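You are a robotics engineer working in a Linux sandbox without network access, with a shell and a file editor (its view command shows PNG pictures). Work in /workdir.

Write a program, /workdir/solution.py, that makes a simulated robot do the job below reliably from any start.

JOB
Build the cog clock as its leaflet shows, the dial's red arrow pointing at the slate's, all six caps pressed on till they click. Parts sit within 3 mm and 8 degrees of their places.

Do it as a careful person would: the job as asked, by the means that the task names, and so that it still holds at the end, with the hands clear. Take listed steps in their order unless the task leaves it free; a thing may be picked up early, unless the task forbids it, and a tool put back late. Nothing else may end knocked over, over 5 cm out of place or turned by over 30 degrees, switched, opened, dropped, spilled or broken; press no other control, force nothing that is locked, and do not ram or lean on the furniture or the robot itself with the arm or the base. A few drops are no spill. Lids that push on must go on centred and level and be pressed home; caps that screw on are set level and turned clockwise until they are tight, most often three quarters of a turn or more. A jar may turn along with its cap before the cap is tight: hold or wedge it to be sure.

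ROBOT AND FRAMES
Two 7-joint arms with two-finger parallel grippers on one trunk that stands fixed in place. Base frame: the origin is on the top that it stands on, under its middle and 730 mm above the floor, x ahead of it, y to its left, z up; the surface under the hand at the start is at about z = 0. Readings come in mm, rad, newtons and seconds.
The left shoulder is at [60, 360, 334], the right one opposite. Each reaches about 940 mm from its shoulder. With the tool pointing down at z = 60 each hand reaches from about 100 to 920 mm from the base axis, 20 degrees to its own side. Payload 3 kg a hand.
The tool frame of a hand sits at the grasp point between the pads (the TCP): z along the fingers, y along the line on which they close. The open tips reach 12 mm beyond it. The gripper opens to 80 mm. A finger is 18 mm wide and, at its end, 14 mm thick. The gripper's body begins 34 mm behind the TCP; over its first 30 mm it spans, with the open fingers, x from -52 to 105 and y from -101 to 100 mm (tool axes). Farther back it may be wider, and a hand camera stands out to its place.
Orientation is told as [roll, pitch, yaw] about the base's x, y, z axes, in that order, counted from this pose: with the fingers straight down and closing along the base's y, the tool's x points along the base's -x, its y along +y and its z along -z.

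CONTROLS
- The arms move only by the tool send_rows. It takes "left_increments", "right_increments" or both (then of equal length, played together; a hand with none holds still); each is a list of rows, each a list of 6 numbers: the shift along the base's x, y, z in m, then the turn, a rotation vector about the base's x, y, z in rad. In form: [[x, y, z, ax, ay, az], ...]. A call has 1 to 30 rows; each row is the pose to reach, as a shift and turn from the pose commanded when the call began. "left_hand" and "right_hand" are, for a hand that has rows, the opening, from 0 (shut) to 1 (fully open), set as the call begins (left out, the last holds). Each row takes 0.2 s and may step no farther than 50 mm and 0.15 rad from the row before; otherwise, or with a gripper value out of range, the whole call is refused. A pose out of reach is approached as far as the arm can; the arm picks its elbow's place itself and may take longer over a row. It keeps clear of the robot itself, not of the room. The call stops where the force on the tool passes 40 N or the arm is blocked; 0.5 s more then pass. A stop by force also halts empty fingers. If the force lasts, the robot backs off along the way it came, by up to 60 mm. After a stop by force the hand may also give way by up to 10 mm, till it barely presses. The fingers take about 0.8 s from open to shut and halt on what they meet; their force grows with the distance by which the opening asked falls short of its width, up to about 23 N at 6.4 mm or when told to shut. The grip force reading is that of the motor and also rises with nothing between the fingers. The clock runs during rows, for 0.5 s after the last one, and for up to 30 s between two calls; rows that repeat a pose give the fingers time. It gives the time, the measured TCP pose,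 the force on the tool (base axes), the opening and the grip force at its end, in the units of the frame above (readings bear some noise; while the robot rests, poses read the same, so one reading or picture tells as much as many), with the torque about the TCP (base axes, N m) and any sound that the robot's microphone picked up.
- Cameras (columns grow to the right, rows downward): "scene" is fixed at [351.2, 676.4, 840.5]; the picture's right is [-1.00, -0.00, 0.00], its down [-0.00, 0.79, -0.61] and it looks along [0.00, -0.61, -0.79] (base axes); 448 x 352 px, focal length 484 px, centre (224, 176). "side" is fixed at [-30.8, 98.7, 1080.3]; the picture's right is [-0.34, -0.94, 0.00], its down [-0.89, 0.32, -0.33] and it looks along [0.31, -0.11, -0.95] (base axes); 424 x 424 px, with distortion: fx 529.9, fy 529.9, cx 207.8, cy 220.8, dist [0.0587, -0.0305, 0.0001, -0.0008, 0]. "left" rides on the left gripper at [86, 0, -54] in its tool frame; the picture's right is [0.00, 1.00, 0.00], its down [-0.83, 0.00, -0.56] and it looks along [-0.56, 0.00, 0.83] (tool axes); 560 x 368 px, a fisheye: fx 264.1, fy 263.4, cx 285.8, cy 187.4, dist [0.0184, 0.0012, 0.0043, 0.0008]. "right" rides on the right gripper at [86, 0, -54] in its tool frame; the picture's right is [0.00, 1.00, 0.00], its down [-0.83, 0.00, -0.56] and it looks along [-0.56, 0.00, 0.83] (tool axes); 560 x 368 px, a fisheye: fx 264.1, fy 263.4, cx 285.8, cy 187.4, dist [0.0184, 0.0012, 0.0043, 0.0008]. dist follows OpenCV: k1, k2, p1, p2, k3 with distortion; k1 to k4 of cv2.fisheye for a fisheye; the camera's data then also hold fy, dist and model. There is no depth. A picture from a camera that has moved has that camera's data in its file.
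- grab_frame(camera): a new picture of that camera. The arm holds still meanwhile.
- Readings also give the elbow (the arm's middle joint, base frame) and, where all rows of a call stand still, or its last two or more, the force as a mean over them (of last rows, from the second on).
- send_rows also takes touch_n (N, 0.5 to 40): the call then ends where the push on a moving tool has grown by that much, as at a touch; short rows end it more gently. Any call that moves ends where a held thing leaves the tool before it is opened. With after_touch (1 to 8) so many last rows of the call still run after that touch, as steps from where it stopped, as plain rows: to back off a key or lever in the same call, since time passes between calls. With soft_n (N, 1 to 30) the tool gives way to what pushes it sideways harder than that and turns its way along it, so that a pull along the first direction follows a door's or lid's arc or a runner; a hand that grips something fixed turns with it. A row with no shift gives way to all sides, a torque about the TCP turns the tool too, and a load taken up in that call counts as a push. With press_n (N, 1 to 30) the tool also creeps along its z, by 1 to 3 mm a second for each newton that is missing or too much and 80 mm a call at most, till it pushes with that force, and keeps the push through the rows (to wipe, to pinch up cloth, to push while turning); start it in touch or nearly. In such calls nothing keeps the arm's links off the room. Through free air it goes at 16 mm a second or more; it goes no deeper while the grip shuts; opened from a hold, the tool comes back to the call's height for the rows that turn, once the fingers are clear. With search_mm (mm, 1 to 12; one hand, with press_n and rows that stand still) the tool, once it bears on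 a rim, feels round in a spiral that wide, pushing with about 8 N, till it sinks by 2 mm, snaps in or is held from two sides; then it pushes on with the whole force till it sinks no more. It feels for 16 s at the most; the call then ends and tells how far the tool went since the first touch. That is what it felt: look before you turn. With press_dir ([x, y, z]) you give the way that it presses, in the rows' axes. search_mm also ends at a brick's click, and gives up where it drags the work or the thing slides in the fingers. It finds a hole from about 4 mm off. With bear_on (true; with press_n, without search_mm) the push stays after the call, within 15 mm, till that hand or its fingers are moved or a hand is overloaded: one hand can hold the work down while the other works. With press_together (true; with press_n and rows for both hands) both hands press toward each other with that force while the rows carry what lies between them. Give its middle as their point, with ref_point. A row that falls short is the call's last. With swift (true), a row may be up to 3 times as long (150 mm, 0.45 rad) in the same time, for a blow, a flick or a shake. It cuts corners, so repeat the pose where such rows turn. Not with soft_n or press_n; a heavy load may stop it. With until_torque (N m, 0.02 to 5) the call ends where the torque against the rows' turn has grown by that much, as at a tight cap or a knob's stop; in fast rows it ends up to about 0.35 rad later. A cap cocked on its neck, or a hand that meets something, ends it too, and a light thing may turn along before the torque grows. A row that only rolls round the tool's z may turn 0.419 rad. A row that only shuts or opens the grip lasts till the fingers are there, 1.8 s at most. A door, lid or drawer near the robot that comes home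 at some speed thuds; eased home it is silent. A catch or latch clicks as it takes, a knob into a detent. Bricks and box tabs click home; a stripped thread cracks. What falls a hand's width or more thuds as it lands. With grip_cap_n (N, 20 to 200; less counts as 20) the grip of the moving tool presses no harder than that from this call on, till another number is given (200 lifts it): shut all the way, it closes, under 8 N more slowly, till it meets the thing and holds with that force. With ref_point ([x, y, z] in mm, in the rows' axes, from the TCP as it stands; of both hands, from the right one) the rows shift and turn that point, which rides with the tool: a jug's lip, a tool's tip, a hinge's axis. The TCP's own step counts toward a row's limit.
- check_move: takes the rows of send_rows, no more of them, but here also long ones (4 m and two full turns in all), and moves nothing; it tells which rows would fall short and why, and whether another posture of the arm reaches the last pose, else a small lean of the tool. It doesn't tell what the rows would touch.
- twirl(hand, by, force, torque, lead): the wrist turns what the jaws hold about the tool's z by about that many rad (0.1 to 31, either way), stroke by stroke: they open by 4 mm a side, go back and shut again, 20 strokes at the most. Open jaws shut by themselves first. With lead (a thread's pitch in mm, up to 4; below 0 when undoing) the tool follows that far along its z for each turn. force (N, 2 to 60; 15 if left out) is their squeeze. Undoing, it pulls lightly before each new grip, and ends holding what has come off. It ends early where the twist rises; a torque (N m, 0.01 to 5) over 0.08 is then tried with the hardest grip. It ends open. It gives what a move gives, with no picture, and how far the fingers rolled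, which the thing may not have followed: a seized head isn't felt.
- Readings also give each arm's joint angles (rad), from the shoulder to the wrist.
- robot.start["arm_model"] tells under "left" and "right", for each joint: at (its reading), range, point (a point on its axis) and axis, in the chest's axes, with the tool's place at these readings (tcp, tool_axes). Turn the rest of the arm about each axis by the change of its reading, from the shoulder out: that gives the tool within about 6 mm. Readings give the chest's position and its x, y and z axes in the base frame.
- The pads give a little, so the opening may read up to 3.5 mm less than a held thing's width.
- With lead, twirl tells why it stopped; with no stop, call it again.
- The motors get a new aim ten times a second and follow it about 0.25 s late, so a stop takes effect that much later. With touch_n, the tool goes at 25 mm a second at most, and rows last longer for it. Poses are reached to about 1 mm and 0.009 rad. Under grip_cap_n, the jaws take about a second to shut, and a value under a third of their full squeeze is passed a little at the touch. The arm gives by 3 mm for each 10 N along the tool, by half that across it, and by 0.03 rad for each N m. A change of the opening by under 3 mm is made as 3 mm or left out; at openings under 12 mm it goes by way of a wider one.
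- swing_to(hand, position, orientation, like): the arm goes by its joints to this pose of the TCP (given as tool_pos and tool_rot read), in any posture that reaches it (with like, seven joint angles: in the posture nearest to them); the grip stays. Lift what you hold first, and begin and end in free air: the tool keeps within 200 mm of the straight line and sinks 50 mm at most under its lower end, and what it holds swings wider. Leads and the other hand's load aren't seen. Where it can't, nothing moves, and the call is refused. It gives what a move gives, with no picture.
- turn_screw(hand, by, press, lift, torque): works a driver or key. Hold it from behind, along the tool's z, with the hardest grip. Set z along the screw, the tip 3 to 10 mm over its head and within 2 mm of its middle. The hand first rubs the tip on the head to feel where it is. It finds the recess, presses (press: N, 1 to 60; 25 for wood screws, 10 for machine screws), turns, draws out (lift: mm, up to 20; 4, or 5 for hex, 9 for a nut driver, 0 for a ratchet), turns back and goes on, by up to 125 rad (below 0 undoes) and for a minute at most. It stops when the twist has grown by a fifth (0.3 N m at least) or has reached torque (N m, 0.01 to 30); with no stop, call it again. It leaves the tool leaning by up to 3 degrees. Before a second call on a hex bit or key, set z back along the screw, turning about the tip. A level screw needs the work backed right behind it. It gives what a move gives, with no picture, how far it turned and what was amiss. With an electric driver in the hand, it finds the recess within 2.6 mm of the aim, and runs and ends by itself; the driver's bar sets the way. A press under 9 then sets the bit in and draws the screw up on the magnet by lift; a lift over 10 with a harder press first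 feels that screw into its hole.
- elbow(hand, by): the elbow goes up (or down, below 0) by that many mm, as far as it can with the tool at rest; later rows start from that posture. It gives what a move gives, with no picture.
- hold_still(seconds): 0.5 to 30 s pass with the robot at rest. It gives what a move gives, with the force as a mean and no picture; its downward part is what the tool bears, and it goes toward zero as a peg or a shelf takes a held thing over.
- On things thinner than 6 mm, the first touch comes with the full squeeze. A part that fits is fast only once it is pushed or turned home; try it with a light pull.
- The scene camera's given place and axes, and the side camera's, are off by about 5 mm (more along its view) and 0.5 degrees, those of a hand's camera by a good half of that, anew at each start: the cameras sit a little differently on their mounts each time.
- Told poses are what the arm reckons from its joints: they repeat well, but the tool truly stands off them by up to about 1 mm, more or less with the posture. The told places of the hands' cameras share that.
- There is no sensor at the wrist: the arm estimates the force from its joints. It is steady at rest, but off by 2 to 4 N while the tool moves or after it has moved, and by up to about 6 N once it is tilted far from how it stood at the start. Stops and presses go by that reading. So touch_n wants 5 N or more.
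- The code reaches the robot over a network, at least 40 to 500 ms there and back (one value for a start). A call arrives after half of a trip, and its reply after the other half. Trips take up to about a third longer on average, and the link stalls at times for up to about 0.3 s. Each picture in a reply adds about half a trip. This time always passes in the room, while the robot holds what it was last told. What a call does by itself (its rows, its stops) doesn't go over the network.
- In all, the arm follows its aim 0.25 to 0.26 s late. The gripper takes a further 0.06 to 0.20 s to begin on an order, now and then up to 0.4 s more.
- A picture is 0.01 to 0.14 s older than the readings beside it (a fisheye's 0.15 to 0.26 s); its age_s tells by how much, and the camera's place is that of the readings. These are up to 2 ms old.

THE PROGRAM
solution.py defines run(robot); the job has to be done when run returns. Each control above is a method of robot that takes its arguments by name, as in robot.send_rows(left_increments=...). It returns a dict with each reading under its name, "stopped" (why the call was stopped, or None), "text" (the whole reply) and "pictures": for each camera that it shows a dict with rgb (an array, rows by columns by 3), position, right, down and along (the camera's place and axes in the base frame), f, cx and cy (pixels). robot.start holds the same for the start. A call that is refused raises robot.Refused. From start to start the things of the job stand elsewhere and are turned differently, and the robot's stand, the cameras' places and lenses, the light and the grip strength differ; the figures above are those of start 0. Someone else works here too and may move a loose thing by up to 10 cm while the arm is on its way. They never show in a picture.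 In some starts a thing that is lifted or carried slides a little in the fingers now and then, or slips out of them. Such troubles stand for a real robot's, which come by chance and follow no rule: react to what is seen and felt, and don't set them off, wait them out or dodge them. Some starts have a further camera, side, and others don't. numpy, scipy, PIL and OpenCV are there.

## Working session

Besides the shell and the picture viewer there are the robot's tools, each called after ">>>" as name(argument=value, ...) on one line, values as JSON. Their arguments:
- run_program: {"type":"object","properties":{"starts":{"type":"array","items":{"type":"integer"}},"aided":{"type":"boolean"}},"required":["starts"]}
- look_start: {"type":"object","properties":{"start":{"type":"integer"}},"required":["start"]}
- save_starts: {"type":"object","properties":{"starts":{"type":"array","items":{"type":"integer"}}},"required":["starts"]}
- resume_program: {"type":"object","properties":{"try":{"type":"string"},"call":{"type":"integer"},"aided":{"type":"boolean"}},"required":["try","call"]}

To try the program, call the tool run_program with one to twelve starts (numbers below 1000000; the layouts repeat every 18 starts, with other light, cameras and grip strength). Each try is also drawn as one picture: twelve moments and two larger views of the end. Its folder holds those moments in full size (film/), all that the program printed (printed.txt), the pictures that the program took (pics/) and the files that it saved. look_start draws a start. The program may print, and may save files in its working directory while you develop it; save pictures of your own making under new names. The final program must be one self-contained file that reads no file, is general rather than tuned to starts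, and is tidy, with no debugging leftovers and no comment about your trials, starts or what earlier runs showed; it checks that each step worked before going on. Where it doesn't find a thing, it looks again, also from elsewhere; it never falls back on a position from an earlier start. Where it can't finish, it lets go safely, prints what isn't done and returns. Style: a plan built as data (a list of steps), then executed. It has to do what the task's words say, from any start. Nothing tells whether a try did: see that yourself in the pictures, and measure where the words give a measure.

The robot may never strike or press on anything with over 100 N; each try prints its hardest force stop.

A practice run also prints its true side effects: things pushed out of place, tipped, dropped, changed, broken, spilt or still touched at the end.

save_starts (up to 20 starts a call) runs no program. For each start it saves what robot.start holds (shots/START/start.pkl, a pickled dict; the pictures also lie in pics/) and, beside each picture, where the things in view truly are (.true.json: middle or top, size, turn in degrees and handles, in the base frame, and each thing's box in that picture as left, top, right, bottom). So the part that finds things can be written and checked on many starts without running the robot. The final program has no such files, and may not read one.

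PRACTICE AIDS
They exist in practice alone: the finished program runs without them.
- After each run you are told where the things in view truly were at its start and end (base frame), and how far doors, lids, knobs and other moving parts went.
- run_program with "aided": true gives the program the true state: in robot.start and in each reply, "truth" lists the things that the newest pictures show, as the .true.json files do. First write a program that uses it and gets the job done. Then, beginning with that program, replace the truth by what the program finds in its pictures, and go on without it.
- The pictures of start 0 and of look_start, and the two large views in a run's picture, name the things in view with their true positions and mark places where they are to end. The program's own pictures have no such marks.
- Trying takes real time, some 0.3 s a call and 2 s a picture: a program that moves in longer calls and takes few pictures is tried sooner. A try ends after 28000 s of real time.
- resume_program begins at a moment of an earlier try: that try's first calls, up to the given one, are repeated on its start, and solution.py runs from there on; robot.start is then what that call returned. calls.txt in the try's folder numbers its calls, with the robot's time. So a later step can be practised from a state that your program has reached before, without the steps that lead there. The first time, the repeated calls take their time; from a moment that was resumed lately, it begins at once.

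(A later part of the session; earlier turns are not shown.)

```bash
cd /workdir && ls -la . dev dev/src runs && wc -l dev/src/* && cat dev/src/10_geometry.py dev/src/20_shapes.py dev/src/25_catalogue.py
```

```text
.:
total 36
drwxr-xr-x  8 agent agent 4096 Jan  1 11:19 .
drwxr-xr-x 22 root  root  4096 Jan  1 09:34 ..
drwxr-xr-x  3 agent agent 4096 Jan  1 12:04 dev
drwxr-xr-x  2 agent agent 4096 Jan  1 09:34 pics
drwxr-xr-x 26 agent agent 4096 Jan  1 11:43 runs
drwxr-xr-x 20 agent agent 4096 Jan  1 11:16 shots
-rw-r--r--  1 agent agent 1899 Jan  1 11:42 solution.py
drwxr-xr-x  3 agent agent 4096 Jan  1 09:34 start0
drwxr-xr-x  2 agent agent 4096 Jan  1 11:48 view

dev:
total 92
drwxr-xr-x 3 agent agent  4096 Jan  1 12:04 .
drwxr-xr-x 8 agent agent  4096 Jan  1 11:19 ..
-rw-r--r-- 1 agent agent  3182 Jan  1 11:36 ba_slate.py
-rw-r--r-- 1 agent agent   420 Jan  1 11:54 build.py
-rw-r--r-- 1 agent agent  1317 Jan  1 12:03 data.py
-rw-r--r-- 1 agent agent  1061 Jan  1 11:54 draw.py
-rw-r--r-- 1 agent agent  3184 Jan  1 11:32 geo.py
-rw-r--r-- 1 agent agent 43924 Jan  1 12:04 lib.py
-rw-r--r-- 1 agent agent  1180 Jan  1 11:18 mot.py
-rw-r--r-- 1 agent agent   579 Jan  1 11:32 sheet.py
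drwxr-xr-x 2 agent agent  4096 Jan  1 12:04 src
-rw-r--r-- 1 agent agent  2240 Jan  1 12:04 t_survey.py
-rw-r--r-- 1 agent agent   532 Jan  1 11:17 truth_tab.py

dev/src:
total 64
drwxr-xr-x 2 agent agent  4096 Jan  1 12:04 .
drwxr-xr-x 3 agent agent  4096 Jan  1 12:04 ..
-rw-r--r-- 1 agent agent  2657 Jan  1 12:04 10_geometry.py
-rw-r--r-- 1 agent agent  3636 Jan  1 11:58 20_shapes.py
-rw-r--r-- 1 agent agent  5214 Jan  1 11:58 25_catalogue.py
-rw-r--r-- 1 agent agent 12483 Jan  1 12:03 30_vision.py
-rw-r--r-- 1 agent agent  5316 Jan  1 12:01 40_linkage.py
-rw-r--r-- 1 agent agent 14620 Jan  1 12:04 50_scene.py

runs:
total 104
drwxr-xr-x 26 agent agent 4096 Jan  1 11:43 .
drwxr-xr-x  8 agent agent 4096 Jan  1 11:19 ..
drwxr-xr-x  3 agent agent 4096 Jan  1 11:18 002_start1
drwxr-xr-x  4 agent agent 4096 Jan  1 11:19 003_start1
drwxr-xr-x  4 agent agent 4096 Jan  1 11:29 004_start1
drwxr-xr-x  4 agent agent 4096 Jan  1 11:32 005_start1
drwxr-xr-x  4 agent agent 4096 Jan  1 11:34 006_start9
drwxr-xr-x  4 agent agent 4096 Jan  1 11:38 007_start1
drwxr-xr-x  4 agent agent 4096 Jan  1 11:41 008_start1
drwxr-xr-x  4 agent agent 4096 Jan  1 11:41 008_start9
drwxr-xr-x  4 agent agent 4096 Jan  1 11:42 009_start0
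drwxr-xr-x  4 agent agent 4096 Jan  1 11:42 009_start2
drwxr-xr-x  4 agent agent 4096 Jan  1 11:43 009_start3
drwxr-xr-x  4 agent agent 4096 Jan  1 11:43 009_start4
drwxr-xr-x  4 agent agent 4096 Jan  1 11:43 009_start5
drwxr-xr-x  4 agent agent 4096 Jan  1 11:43 009_start6
drwxr-xr-x  4 agent agent 4096 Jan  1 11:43 009_start7
drwxr-xr-x  4 agent agent 4096 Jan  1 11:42 009_start8
drwxr-xr-x  4 agent agent 4096 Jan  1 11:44 010_start10
drwxr-xr-x  4 agent agent 4096 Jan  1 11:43 010_start11
drwxr-xr-x  4 agent agent 4096 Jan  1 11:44 010_start12
drwxr-xr-x  4 agent agent 4096 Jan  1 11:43 010_start13
drwxr-xr-x  4 agent agent 4096 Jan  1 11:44 010_start14
drwxr-xr-x  4 agent agent 4096 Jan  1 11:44 010_start15
drwxr-xr-x  4 agent agent 4096 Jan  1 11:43 010_start16
drwxr-xr-x  4 agent agent 4096 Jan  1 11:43 010_start17
  100 dev/src/10_geometry.py
   78 dev/src/20_shapes.py
  129 dev/src/25_catalogue.py
  244 dev/src/30_vision.py
   93 dev/src/40_linkage.py
  247 dev/src/50_scene.py
  891 total
from dataclasses import dataclass
from itertools import product

import cv2
import numpy as np
from scipy.spatial.transform import Rotation
from scipy.stats import siegelslopes


class Trouble(Exception):
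    """A step did not go as planned."""


# ---------------------------------------------------------------- geometry

X, Y, Z = np.eye(3)
TOOL_DOWN = np.diag([-1.0, 1.0, -1.0])


def unit(v):
    return v / (np.linalg.norm(v, axis=-1, keepdims=True) + 1e-12)


def turn(axis, degrees):
    return Rotation.from_rotvec(np.radians(degrees) * unit(np.asarray(axis, float))).as_matrix()


def rotvec(rot):
    return Rotation.from_matrix(rot).as_rotvec()


def angle(u, v):
    return np.degrees(np.arccos(np.clip(unit(u) @ unit(v), -1, 1)))


def wrap(degrees, period=360):
    return (degrees + period / 2) % period - period / 2


def bearing(v):
    return np.degrees(np.arctan2(v[1], v[0]))


def swing(u, v):
    """The least rotation that takes direction u to direction v."""
    normal = np.cross(u, v)
    return turn(normal if np.linalg.norm(normal) > 1e-9 else X, angle(u, v))


def circle(radius, sides=24):
    t = np.arange(sides) * 2 * np.pi / sides
    return radius * np.c_[np.cos(t), np.sin(t)]


class Pose:
    """A rigid transform: position in mm and rotation matrix."""

    def __init__(self, pos=(0, 0, 0), rot=np.eye(3)):
        self.pos, self.rot = np.array(pos, float), np.array(rot, float)

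    def __matmul__(self, other):
        if isinstance(other, Pose):
            return Pose(self @ other.pos, self.rot @ other.rot)
        return np.asarray(other, float) @ self.rot.T + self.pos

    @property
    def inv(self):
        return Pose(-self.rot.T @ self.pos, self.rot.T)

    @property
    def axis(self):
        return self.rot[:, 2]

    @property
    def tilt(self):
        return angle(self.axis, Z)

    @property
    def yaw(self):
        return bearing((swing(self.axis, Z) @ self.rot)[:, 0])

    def shifted(self, by):
        return Pose(self.pos + by, self.rot)

    def turned(self, rot, about=None):
        about = self.pos if about is None else about
        return Pose(about + rot @ (self.pos - about), rot @ self.rot)

    def level(self):
        return self.turned(swing(self.axis, Z))

    def toward(self, other, share):
        rot = Rotation.from_rotvec(share * rotvec(other.rot @ self.rot.T)).as_matrix()
        return Pose(self.pos + share * (other.pos - self.pos), rot @ self.rot)

    def gap(self, other):
        """Distance in mm and angle in degrees to another pose."""
        return np.linalg.norm(other.pos - self.pos), np.degrees(np.linalg.norm(rotvec(other.rot @ self.rot.T)))


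# ---------------------------------------------------------------- shapes


class Solid:
    """A convex solid, as the planes that bound it."""

    def __init__(self, normals, points):
        self.normals = np.array(normals, float)
        self.offsets = np.einsum("ij,ij->i", self.normals, np.array(points, float))

    @classmethod
    def box(cls, low, high):
        return cls([-X, -Y, -Z, X, Y, Z], [low] * 3 + [high] * 3)

    def distance(self, points):
        return (points @ self.normals.T - self.offsets).max(axis=-1)

    def hides(self, points, eye, shrink=0.15):
        """Which of the points the solid hides from the eye."""
        start = points @ self.normals.T - self.offsets + shrink
        rate = self.normals @ eye - self.offsets + shrink - start
        crossing = -start / np.where(np.abs(rate) < 1e-9, 1e-9, rate)
        enter = np.where(rate < 0, crossing, 0).max(axis=1)
        leave = np.where(rate < 0, 1, crossing).min(axis=1)
        return np.maximum(enter, 0) < np.minimum(leave, 1)


class Shape:
    """A rigid thing as short pieces of edge, each between two faces, and as convex solids."""

    SMOOTH, CREASE, PAINT, LIGHT_LINE, DARK_LINE = range(5)

    def __init__(self, spacing=2.0):
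        self.spacing = spacing
        self.solids = []
        self.points, self.along, self.face_a, self.face_b = (np.zeros((0, 3)) for _ in range(4))
        self.style = np.zeros(0, int)

    def edge(self, start, end, face_a, face_b, style):
        """For paint, face_a is the surface's normal and face_b points to the darker side."""
        start, end = np.array(start, float), np.array(end, float)
        n = max(1, round(np.linalg.norm(end - start) / self.spacing))
        step = (end - start) / n
        self.points = np.vstack([self.points, start + np.outer(np.arange(n) + 0.5, step)])
        self.along = np.vstack([self.along, np.tile(step, (n, 1))])
        self.face_a = np.vstack([self.face_a, np.tile(face_a, (n, 1))])
        self.face_b = np.vstack([self.face_b, np.tile(face_b, (n, 1))])
        self.style = np.r_[self.style, [style] * n]

    def stack(self, outline, layers, convex=True):
        """A body swept from an anticlockwise outline through layers of (scale, height)."""
        rings = np.array([np.c_[np.array(outline) * scale, [z] * len(outline)] for scale, z in layers])
        ahead = np.roll(rings, -1, axis=1)
        sides = unit(np.cross(ahead[:-1] - rings[:-1], rings[1:] - rings[:-1]))
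        faces = np.concatenate([[[-Z] * len(outline)], sides, [[Z] * len(outline)]])

        def add(start, end, face_a, face_b):
            self.edge(start, end, face_a, face_b, self.CREASE if angle(face_a, face_b) > 50 else self.SMOOTH)

        for k, i in product(range(len(rings)), range(len(outline))):
            add(rings[k, i], ahead[k, i], faces[k, i], faces[k + 1, i])
            if k < len(sides):
                add(rings[k, i], rings[k + 1, i], sides[k, i - 1], sides[k, i])
        if convex:
            self.solids.append(Solid([-Z, Z, *sides.reshape(-1, 3)], [rings[0, 0], rings[-1, 0], *rings[:-1].reshape(-1, 3)]))
        return self

    def prism(self, outline, low, high, convex=True):
        return self.stack(outline, [(1, low), (1, high)], convex)

    def paint(self, outline, z, normal=Z, style=PAINT):
        """A drawn line on a flat face, or the border of a patch or hole that is dark on the outline's left."""
        ring = np.c_[outline, [z] * len(outline)]
        for start, end in zip(ring, np.roll(ring, -1, axis=0)):
            self.edge(start, end, normal, unit(np.cross(Z, end - start)), style)
        return self


# ---------------------------------------------------------------- the kit

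BOARD_TOP, SLATE_TOP = 12.0, 24.0
SLATE_HALF = np.array([118.0, 85.0])
BORE, DISC, BLADE = 2.8, 3.0, 2.0


@dataclass(frozen=True)
class Colour:
    """The tints that a material shows, measured from the board's: a line from dull to full, and a margin."""
    dull: tuple
    full: tuple
    margin: float
    dark: bool = False

    def likeness(self, tint):
        span = np.subtract(self.full, self.dull)
        share = np.clip((tint - self.dull) @ span / (span @ span), 0, 1)
        miss = np.linalg.norm(tint - self.dull - share[..., None] * span, axis=-1)
        return 1 / (1 + (miss / self.margin) ** 4)


BRASS = Colour((0.0, -0.3), (0.25, -1.2), 0.13)
COPPER = Colour((0.25, -0.18), (0.8, -0.55), 0.14)
TEAL = Colour((-0.6, 0.03), (-1.6, 0.1), 0.15)
RED = Colour((0.35, 0.03), (1.3, 0.0), 0.14)
TAN = Colour((0.02, -0.17), (0.2, -0.45), 0.11)
STEEL = Colour((-0.14, 0.04), (-0.22, 0.08), 0.09)
PEARL = Colour((-0.1, -0.03), (-0.2, -0.02), 0.08)
CREAM = Colour((-0.13, -0.06), (-0.17, -0.1), 0.09)
BLACK = Colour((-0.12, 0.03), (-0.24, 0.06), 0.11, dark=True)


@dataclass(frozen=True, eq=False)
class Kind:
    """A sort of part. Its frame lies in the middle of its foot, with z along the bore."""
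    name: str
    family: str
    colour: Colour
    shape: Shape
    hull: np.ndarray
    height: float
    hub: float
    period: float

    @property
    def middle(self):
        return (self.hull.min(axis=0) + self.hull.max(axis=0)) / 2

    @property
    def reach(self):
        return np.linalg.norm(self.hull - self.middle, axis=1).max()


def drum(radius, low, high, spacing=3.0):
    """Points on the side of a cylinder."""
    ring = circle(radius, max(16, round(2 * np.pi * radius / spacing)))
    return np.vstack([np.c_[ring, [z] * len(ring)] for z in np.linspace(low, high, round((high - low) / spacing) + 1)])


def disc(radius):
    return np.vstack([drum(r, 0, DISC) for r in np.arange(radius, 9, -4)])


def hub(radius, height):
    return Shape().prism(circle(radius), 0, height).paint(circle(BORE, 12), height).paint(circle(BORE, 12), 0, -Z)


def wheel(name, colour, diameter, spokes):
    shape, rim, pitch = hub(8, 12), diameter / 2 - 7.5, 2 * np.pi / spokes
    for k in range(spokes):
        arc = np.linspace((k + 1) * pitch - np.arcsin(2 / rim), k * pitch + np.arcsin(2 / rim), round(rim * pitch / 4))
        t, r = np.r_[(k + 0.5) * pitch, arc], np.r_[2 / np.sin(pitch / 2), [rim] * len(arc)]
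        shape.prism(np.c_[r * np.cos(t), r * np.sin(t)], 0, DISC, convex=False)
    return Kind(name, "wheel", colour, shape, np.vstack([drum(8, 0, 12), disc(diameter / 2)]), 12, 8, 360 / spokes)


def dial():
    shape = hub(8, 12).prism(circle(44, 48), 0, DISC).paint(circle(39.7, 48), DISC, style=Shape.DARK_LINE)
    shape.paint([(-5.8, 13.2), (5.8, 13.2), (0, 24.5)], DISC)
    return Kind("dial", "dial", CREAM, shape, np.vstack([drum(8, 0, 12), disc(44)]), 12, 8, 360)


def spacer(name, colour, height):
    return Kind(name, "spacer", colour, hub(8, height), drum(8, 0, height), height, 8, 0)


def cap():
    shape = Shape().stack(circle(8), [(1, 0), (1, 6.5), (0.9, 9), (0.68, 10.8), (0.35, 11.8), (0.05, 12)])
    return Kind("cap", "cap", PEARL, shape.paint(circle(BORE, 12), 0, -Z), drum(8, 0, 12), 12, 8, 0)


def clock_hand(name, length, width):
    blade = np.array([(-0.3 * width, 4), (0.3 * width, 4), (width / 2, 0.64 * length), (0, length), (-width / 2, 0.64 * length)])
    shape = hub(7.5, 9).prism(blade, 0, BLADE)
    rim = np.vstack([np.linspace(a, b, 9) for a, b in zip(blade[1:], np.roll(blade, -1, axis=0)[1:])])
    hull = np.vstack([drum(7.5, 0, 9), *(np.c_[rim, [z] * len(rim)] for z in (0, BLADE))])
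    return Kind(name, "hand", BLACK, shape, hull, 9, 7.5, 360)


KINDS = {kind.name: kind for kind in [
    wheel("big steel wheel", STEEL, 69, 5), wheel("big brass wheel", BRASS, 75, 6), wheel("teal wheel", TEAL, 53, 4),
    wheel("copper wheel", COPPER, 55, 5), wheel("small brass wheel", BRASS, 45, 3), dial(), cap(),
    spacer("tall spacer", TAN, 30), spacer("middle spacer", RED, 20), spacer("short spacer", BLACK, 10),
    clock_hand("hour hand", 29.5, 8), clock_hand("minute hand", 40.5, 6)]}

# The slate's pins: x, y and height in the slate's frame, whose y points along the red arrow.
PINS = {"centre": (0, 0, 68), "lower right": (62, -34, 20), "upper left": (-64, 30, 20),
        "right": (78, 17, 30), "left": (-76, -24, 30), "upper right": (50, 52, 40)}


def rounded(half, radius):
    corner = circle(radius, 16)
    return np.vstack([corner[np.arange(4 * k, 4 * k + 5) % 16] + (np.array(half) - radius) * sign
                      for k, sign in enumerate([(1, 1), (-1, 1), (-1, -1), (1, -1)])])


def slate_shape():
    shape = Shape(3.0).paint(rounded((111.1, 78.15), 9), 0, style=Shape.LIGHT_LINE).paint([(-8.5, 62.3), (0, 77.5), (8.5, 62.3)], 0)
    for x, y, height in PINS.values():
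        for u in circle(2.5, 16):
            faces = [turn(Z, half) @ [*unit(u), 0] for half in (-11.25, 11.25)]
            shape.edge([x + u[0], y + u[1], 3], [x + u[0], y + u[1], height - 5], *faces, Shape.SMOOTH)
    return shape


SLATE = slate_shape()
```

```bash
cd /workdir && cat dev/src/30_vision.py dev/src/40_linkage.py
```

```text
# ---------------------------------------------------------------- pictures

CAMERA_MOUNT = Pose([86, 0, -54], np.c_[Y, [-0.8268, 0, -0.5625], [-0.5625, 0, 0.8268]])
PAD_CORNERS = np.array([[10.8, 8.2, 7.45], [10.2, 8.4, -6.35], [-5.5, 6.95, -7.05]])


def mirrored_boxes(low, high, opening):
    """A box on one finger, given from the pad's face outward, and its twin on the other finger."""
    low, high = np.add(low, Y * opening / 2), np.add(high, Y * opening / 2)
    return [(low, high), (np.array([low[0], -high[1], low[2]]), np.array([high[0], -low[1], high[2]]))]


def finger_boxes(opening):
    pieces = [([-9, 0, -6], [9, 14, 12]), ([-9, 5, -14], [9, 21, -6]), ([-10, 9, -22], [10, 26, -14]), ([-10.5, 3, -34], [10.5, 26.5, -22])]
    return [box for low, high in pieces for box in mirrored_boxes(low, high, opening)]


BODY_BOXES = [(np.array(low), np.array(high)) for low, high in [
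    ([-19, -101, -46], [19, 101, -34]), ([-32, -104, -105], [32, 104, -46]), ([-53, -23, -88], [-28, 23, -41]),
    ([20, -15, -105], [96, 15, -62]), ([72, -15, -82], [106, 15, -42]), ([-46, -46, -210], [46, 46, -105])]]


def sample(image, pixels, kind=cv2.INTER_LINEAR):
    pixels = np.ascontiguousarray(pixels, np.float32)
    grid = pixels if pixels.ndim == 3 else pixels[:, None]
    values = cv2.remap(image, grid, None, kind, borderMode=cv2.BORDER_REPLICATE)
    return values if pixels.ndim == 3 else values[:, 0]


class View:
    """A picture from a hand's fisheye camera.

    The mount is the camera's true place on the tool. Colours are kept as tint (log of red and of blue over
    green), which shadows hardly change, and as light (log of brightness).
    """

    def __init__(self, picture, opening, mount=CAMERA_MOUNT):
        axes = np.array([picture["right"], picture["down"], picture["along"]], float).T
        self.tool = Pose(picture["position"], Rotation.from_matrix(axes).as_matrix()) @ CAMERA_MOUNT.inv
        self.pose = self.tool @ mount
        self.opening, self.mask = opening, None
        self.focal = np.array([picture["f"], picture["fy"]])
        self.centre = np.array([picture["cx"], picture["cy"]])
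        self.lens = np.r_[picture["dist"][::-1], 1]
        rgb = np.asarray(picture["rgb"], np.float32)
        self.size = np.array(rgb.shape[1::-1])
        logs = np.log(cv2.GaussianBlur(rgb, (0, 0), 0.7) + 4)
        self.tint = np.dstack([logs[..., 0] - logs[..., 1], logs[..., 2] - logs[..., 1]])
        self.light = logs.mean(axis=2)
        self.slopes = self.colour_slopes(rgb)
        self.blockers = [(Solid.box(*box), self.tool) for box in finger_boxes(opening) + BODY_BOXES[:1]]

    @staticmethod
    def colour_slopes(rgb):
        """Gradients of brightness and of two colour contrasts, relative to the brightness around."""
        around = cv2.GaussianBlur(rgb, (0, 0), 2.0) + 14
        smooth = cv2.GaussianBlur(rgb, (0, 0), 0.6)
        mix = np.array([[1 / 3, 1 / 3, 1 / 3], [2, -2, 0], [0, -1.4, 1.4]], np.float32)
        return [(cv2.Scharr(smooth, -1, dx, 1 - dx, scale=1 / 32) / around) @ mix.T for dx in (1, 0)]

    def project(self, points):
        q = (np.asarray(points, float) - self.pose.pos) @ self.pose.rot
        r = np.hypot(q[..., 0], q[..., 1]) + 1e-9
        theta = np.arctan2(r, q[..., 2])
        return self.centre + self.focal * q[..., :2] * (theta * np.polyval(self.lens, theta ** 2) / r)[..., None]

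    def rays(self, pixels):
        xy = (np.asarray(pixels, float) - self.centre) / self.focal
        bent = np.linalg.norm(xy, axis=-1) + 1e-9
        theta = bent
        for _ in range(6):
            theta = bent / np.polyval(self.lens, theta ** 2)
        return np.concatenate([xy * (np.sin(theta) / bent)[..., None], np.cos(theta)[..., None]], -1) @ self.pose.rot.T

    def on_level(self, pixels, z):
        """Where the rays of these pixels meet the level plane at height z."""
        rays = self.rays(pixels)
        return self.pose.pos + rays * ((z - self.pose.pos[2]) / np.minimum(rays[..., 2], -1e-3))[..., None]

    @property
    def pixels(self):
        return np.dstack(np.meshgrid(np.arange(self.size[0]), np.arange(self.size[1])))

    def scale(self, point):
        """Pixels to the millimetre at a point."""
        return self.focal[0] / np.linalg.norm(point - self.pose.pos)

    def unhidden(self):
        """The pixels that show the top and not the robot."""
        if self.mask is None:
            coarse = self.pixels[2::4, 2::4]
            seen = self.sees(self.on_level(coarse.reshape(-1, 2), 2), ROBOT_BLOCKERS).reshape(coarse.shape[:2])
            self.mask = cv2.resize(cv2.erode(np.uint8(seen), np.ones((3, 3))), self.size) > 0
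        return self.mask

    def board_tint(self):
        """The tints seen where the middle of the work lies; most of these are the board's."""
        ground = self.on_level(self.pixels[::4, ::4], BOARD_TOP)
        return self.tint[::4, ::4][self.unhidden()[::4, ::4] & (np.abs(ground[..., 0] - 340) < 170) & (np.abs(ground[..., 1]) < 380)]

    def in_frame(self, pixels, border=4):
        inside = np.all((pixels > border) & (pixels < self.size - 1 - border), axis=-1)
        return inside & (np.linalg.norm((pixels - self.centre) / self.focal, axis=-1) < 1.02)

    def sees(self, points, blockers=()):
        seen = self.in_frame(self.project(points))
        for solid, pose in [*self.blockers, *blockers]:
            back = pose.inv
            seen[seen] = ~solid.hides(back @ points[seen], back @ self.pose.pos)
        return seen


# ---------------------------------------------------------------- fitting a shape to pictures


class Trace:
    """The edges of a shape at a pose that one view should show, and how strongly it shows edges beside them."""

    STEP = 0.5

    def __init__(self, shape, pose, view, blockers, reach, colour=None):
        eye = pose.inv @ view.pose.pos
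        to_eye = unit(eye - shape.points)
        facing_a, facing_b = (shape.face_a * to_eye).sum(1), (shape.face_b * to_eye).sum(1)
        paint = shape.style >= Shape.PAINT
        outline = ((facing_a > 0) != (facing_b > 0)) & ~paint
        crease = (shape.style == Shape.CREASE) & (np.minimum(facing_a, facing_b) > 0.1)
        keep = np.flatnonzero(outline | crease | (paint & (facing_a > 0.2)))
        for solid in shape.solids:
            keep = keep[~solid.hides(shape.points[keep], eye)]
        keep = keep[view.sees(pose @ shape.points[keep], blockers)]
        self.count = len(keep)
        if not self.count:
            return
        self.outline, self.paint = outline[keep], paint[keep]
        across = unit(np.cross(to_eye[keep], shape.along[keep]))
        outward = shape.face_b[keep] + shape.face_a[keep] * ~self.paint[:, None]
        self.across = (across * np.where((across * outward).sum(1) < 0, -1, 1)[:, None]) @ pose.rot.T
        self.points = pose @ shape.points[keep]
        pixels = view.project(self.points)
        normal = view.project(self.points + self.across) - pixels
        self.scale = np.linalg.norm(normal, axis=1)
        self.length = np.linalg.norm(view.project(self.points + shape.along[keep] @ pose.rot.T) - pixels, axis=1)
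        normal = unit(normal)[:, None]
        self.offsets = np.arange(-reach, reach + 0.01, self.STEP)
        lines = pixels[:, None] + self.offsets[:, None] * normal
        gx, gy = (sample(slope, lines, cv2.INTER_CUBIC) for slope in view.slopes)
        over, beside = gx * normal[..., :1] + gy * normal[..., 1:], gy * normal[..., :1] - gx * normal[..., 1:]
        self.strength = np.maximum(np.linalg.norm(over, axis=2) - 0.6 * np.linalg.norm(beside, axis=2), 0)
        self.strength[self.paint[:, None] & (over[..., 0] > 0)] = 0
        for style, sign in (Shape.LIGHT_LINE, 1), (Shape.DARK_LINE, -1):
            rows = shape.style[keep] == style
            rise = np.pad(sign * over[rows, :, 0], ((0, 0), (3, 3)))
            self.strength[rows] = np.sqrt(np.maximum(rise[:, :-6], 0) * np.maximum(-rise[:, 6:], 0))
        self.belief = self.strength ** 2 / (self.strength ** 2 + 0.04 ** 2)
        if colour:
            own = 0.15 + 0.85 * colour.likeness(sample(view.tint, lines - 1.5 * normal))
            if colour.dark:
                own = own * np.where(over[..., 0] > 0, 1, 0.3)
            self.belief[self.outline] *= own[self.outline]

    def matches(self):
        """For each piece of edge: how many pixels off its best match lies, and the trust in that match."""
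        s = self.strength
        peak = (s[:, 1:-1] >= s[:, :-2]) & (s[:, 1:-1] > s[:, 2:])
        near = np.exp(-0.5 * (self.offsets[1:-1] / (0.6 * self.offsets[-1])) ** 2)
        merit = peak * self.belief[:, 1:-1] * near
        rows, best = np.arange(self.count), (merit * s[:, 1:-1] ** 0.3).argmax(axis=1) + 1
        before, top, after = s[rows, best - 1], s[rows, best], s[rows, best + 1]
        fine = np.clip(0.5 * (after - before) / (2 * top - before - after + 1e-9), -0.5, 0.5)
        return self.offsets[best] + self.STEP * fine, self.belief[rows, best] * (merit.max(axis=1) > 0)


FREE = np.eye(6)
FLAT = FREE[:, [0, 1, 5]]
SHIFT = FREE[:, :3]


def fit(shape, pose, views, reaches, blockers=(), colour=None, freedom=FREE):
    """Moves the pose, within the given freedom, till the shape's edges lie on edges in the views."""
    for reach in reaches:
        normal, pull = np.diag([2, 2, 2, 150, 150, 150.0]), np.zeros(6)
        traces = [trace for view in views if (trace := Trace(shape, pose, view, blockers, reach, colour)).count]
        if not traces:
            break
        middle = np.vstack([trace.points for trace in traces]).mean(axis=0)
        slope = np.vstack([np.c_[t.across, np.cross(t.points - middle, t.across)] * t.scale[:, None] for t in traces])
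        offset, trust = np.hstack([trace.matches() for trace in traces])
        trust = trust * np.hstack([t.length * np.where(t.outline | t.paint, 1, 0.4) for t in traces])
        step = np.zeros(6)
        for width in (reach, reach / 2, reach / 4):
            weight = trust / (1 + ((offset - slope @ step) / width) ** 2)
            system = freedom.T @ (normal + slope.T @ (slope * weight[:, None])) @ freedom
            step = freedom @ np.linalg.solve(system, freedom.T @ (pull + slope.T @ (weight * offset)))
        pose = pose.turned(Rotation.from_rotvec(step[3:]).as_matrix(), middle).shifted(step[:3])
    return pose


def agreement(shape, pose, views, blockers=(), colour=None, slack=0.6):
    """How well the views bear out a pose: the net length of edge found, and the share of its outline found."""
    net = found = sought = 0.0
    for view in views:
        trace = Trace(shape, pose, view, blockers, 2.5, colour)
        if trace.count:
            offset, trust = trace.matches()
            match = trust * np.exp(-0.5 * (offset / slack) ** 2)
            firm = trace.outline | trace.paint
            net += trace.length @ np.where(firm, match - 0.4, 0.6 * (match - 0.25))
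            found += trace.length[firm] @ match[firm]
            sought += trace.length[firm].sum()
    return net, found / (sought + 5)


def pad_shape(opening):
    """The edges of the dark finger pads that stand out in the hand's own pictures."""
    shape = Shape(1.0)
    for side in (-1, 1):
        tip, heel, far = (PAD_CORNERS + Y * opening / 2) * [1, side, 1]
        inward = -side * Y
        shape.edge(heel + Z, tip - Z, X, inward, Shape.PAINT)
        shape.edge(heel + 1.3 * inward - X, far + X, -Z, inward, Shape.PAINT)
        shape.edge(tip + inward, tip + 6 * inward, X, -Z, Shape.PAINT)
        shape.edge(far + inward, far + 5 * inward, -Z, X, Shape.PAINT)
    return shape


def find_mount(picture, opening):
    """Where the camera truly sits on its hand, judged by where it sees the finger pads."""
    view, pads = View(picture, opening), pad_shape(opening)
    view.blockers = []
    guesses = [view.tool @ Pose(CAMERA_MOUNT.rot @ offset) for offset in product((-4, 0, 4), (-4, 0, 4), (-4, 4))]
    fits = [fit(pads, guess, [view], (8, 6, 4, 3, 2, 2), freedom=SHIFT) for guess in guesses]
    best = max(fits, key=lambda pose: agreement(pads, pose, [view])[0])
    return CAMERA_MOUNT.shifted(-(view.tool.inv @ best).pos)


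def commonest_tint(tints):
    """The densest cluster among the redder half of these tints."""
    centre = np.median(tints[tints[:, 0] > np.median(tints[:, 0])], axis=0)
    for _ in range(5):
        centre = tints[np.linalg.norm(tints - centre, axis=1) < 0.05].mean(axis=0)
    return centre


# ---------------------------------------------------------------- the arms' build

SIDES = {"left": 1, "right": -1}


def beads(start, end, radius):
    """A rod as a row of balls: x, y, z and radius."""
    n = int(np.linalg.norm(np.subtract(end, start)) / (0.5 * radius)) + 2
    return np.c_[np.linspace(start, end, n), [radius] * n]


POST = np.vstack([beads([0, 0, 0], [0, 0, 40], 52), beads([-110, 0, 115], [55, 0, 115], 36), beads([0, 0, 130], [0, 0, 900], 28)])
FEET = {side: np.vstack([beads([60, 360 * s, 0], [60, 360 * s, 280], 68), beads([-30, 360 * s, 0], [-30, 360 * s, 70], 66),
                         beads([55, 286 * s, 2], [-80, 310 * s, 2], 18)]) for side, s in SIDES.items()}


def box_points(low, high, spacing):
    """Points on the faces of a box."""
    axes = [np.linspace(a, b, int(np.ceil((b - a) / spacing)) + 1) for a, b in zip(low, high)]
    points = np.array(list(product(*axes)))
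    return points[np.any((points == low) | (points == high), axis=1)]


HAND_POINTS = np.vstack([box_points(*box, 36) for box in finger_boxes(30) + BODY_BOXES[:-1]])


def ball_gap(a, b):
    """The least gap between two sets of balls; the first may be a stack of sets."""
    squares = (a[..., :3] ** 2).sum(-1)[..., None] + (b[:, :3] ** 2).sum(-1) - 2 * a[..., :3] @ b[:, :3].T
    return (np.sqrt(np.maximum(squares, 0)) - a[..., 3:] - b[:, 3]).min(axis=(-1, -2))


class Linkage:
    """The joints of one arm. Methods take a stack of postures, one row of seven angles each."""

    REST = np.array([0, 0.2, 0, 2.3, 0, 0.65, 0])

    def __init__(self, model, chest):
        self.zero, self.limits = np.array(model["at"]), np.array(model["range"])
        self.points, self.axes = chest @ model["point"], unit(np.array(model["axis"])) @ chest.rot.T
        self.tool = chest @ Pose(model["tcp"], Rotation.from_matrix(np.array(model["tool_axes"]).T).as_matrix())

    def chain(self, postures):
        """The joints' points and axes, and the tool's position and rotation."""
        rot, shift = np.tile(np.eye(3), (len(postures), 1, 1)), np.zeros((len(postures), 3))
        points, axes = [], []
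        for point, axis, change in zip(self.points, self.axes, (postures - self.zero).T):
            points.append(rot @ point + shift)
            axes.append(rot @ axis)
            rot = rot @ Rotation.from_rotvec(np.outer(change, axis)).as_matrix()
            shift = points[-1] - rot @ point
        return np.stack(points, 1), np.stack(axes, 1), rot @ self.tool.pos + shift, rot @ self.tool.rot

    def poses(self, postures):
        return [Pose(*pair) for pair in zip(*self.chain(postures)[2:])]

    def solve(self, poses):
        """Elbow-up postures for the tool poses, and how far each stays from the joints' limits (below 0: out of reach)."""
        pos, rot = np.array([p.pos for p in poses]), np.array([p.rot for p in poses])
        wrist = pos - 207 * rot[:, :, 2] - self.points[0]
        postures = np.tile(self.REST, (len(poses), 1))
        postures[:, 0] = np.sign(self.axes[0, 2]) * np.arctan2(wrist[:, 1], wrist[:, 0])
        _, axes, _, now = self.chain(postures)
        twist = (Rotation.from_matrix(rot @ now.transpose(0, 2, 1)).as_rotvec() * axes[:, 6]).sum(1)
        middle = self.limits[6].mean()
        postures[:, 6] = middle + wrap(twist - middle, 2 * np.pi)
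        for round_ in range(25):
            points, axes, tip, now = self.chain(postures)
            error = np.c_[(pos - tip) / 300, Rotation.from_matrix(rot @ now.transpose(0, 2, 1)).as_rotvec()]
            slope = np.concatenate([np.cross(axes, tip[:, None] - points) / 300, axes], 2)
            inverse = slope @ np.linalg.inv(slope.transpose(0, 2, 1) @ slope + 2e-3 * np.eye(6))
            bias = -0.3 * postures * [0, 0, round_ < 18, 0, 0, 0, 0]
            step = bias + np.einsum("nij,nj->ni", inverse, error - np.einsum("nij,ni->nj", slope, bias))
            postures = np.clip(postures + np.clip(step, -0.4, 0.4), *self.limits.T)
        slack = np.minimum(postures - self.limits[:, 0], self.limits[:, 1] - postures).min(axis=1)
        return postures, np.where(np.linalg.norm(error, axis=1) < 0.005, slack, -1)

    def balls(self, postures):
        """The arm as balls: those from the shoulder to the forearm, and those of the wrist and the hand."""
        points, axes, tip, rot = self.chain(postures)

        def rod(start, end, radius, n):
            return np.concatenate([np.linspace(start, end, n, axis=1), np.full((len(postures), n, 1), radius)], 2)

        shoulder, elbow, wrist, flange = points[:, 1], points[:, 3], points[:, 5], points[:, 6]
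        bend = elbow + 82 * unit(np.cross(axes[:, 3], axes[:, 4])) * np.sign((np.cross(axes[:, 3], axes[:, 4]) * (wrist - elbow)).sum(1))[:, None]
        upper = [rod(shoulder - 65 * axes[:, 1], shoulder + 65 * axes[:, 1], 62, 3), rod(shoulder, points[:, 2], 60, 7),
                 rod(elbow - 55 * axes[:, 3], elbow + 55 * axes[:, 3], 58, 3), rod(bend, (bend + 2 * wrist) / 3, 60, 6)]
        lower = [rod(wrist - 40 * axes[:, 5], wrist + 75 * axes[:, 5], 52, 3), rod(flange + 90 * rot[:, :, 2], flange - 35 * rot[:, :, 2], 48, 4)]
        hand = np.einsum("nij,kj->nki", rot, HAND_POINTS) + tip[:, None]
        return np.concatenate(upper, 1), np.concatenate([*lower, np.pad(hand, ((0, 0), (0, 0), (0, 1)))], 1)
```

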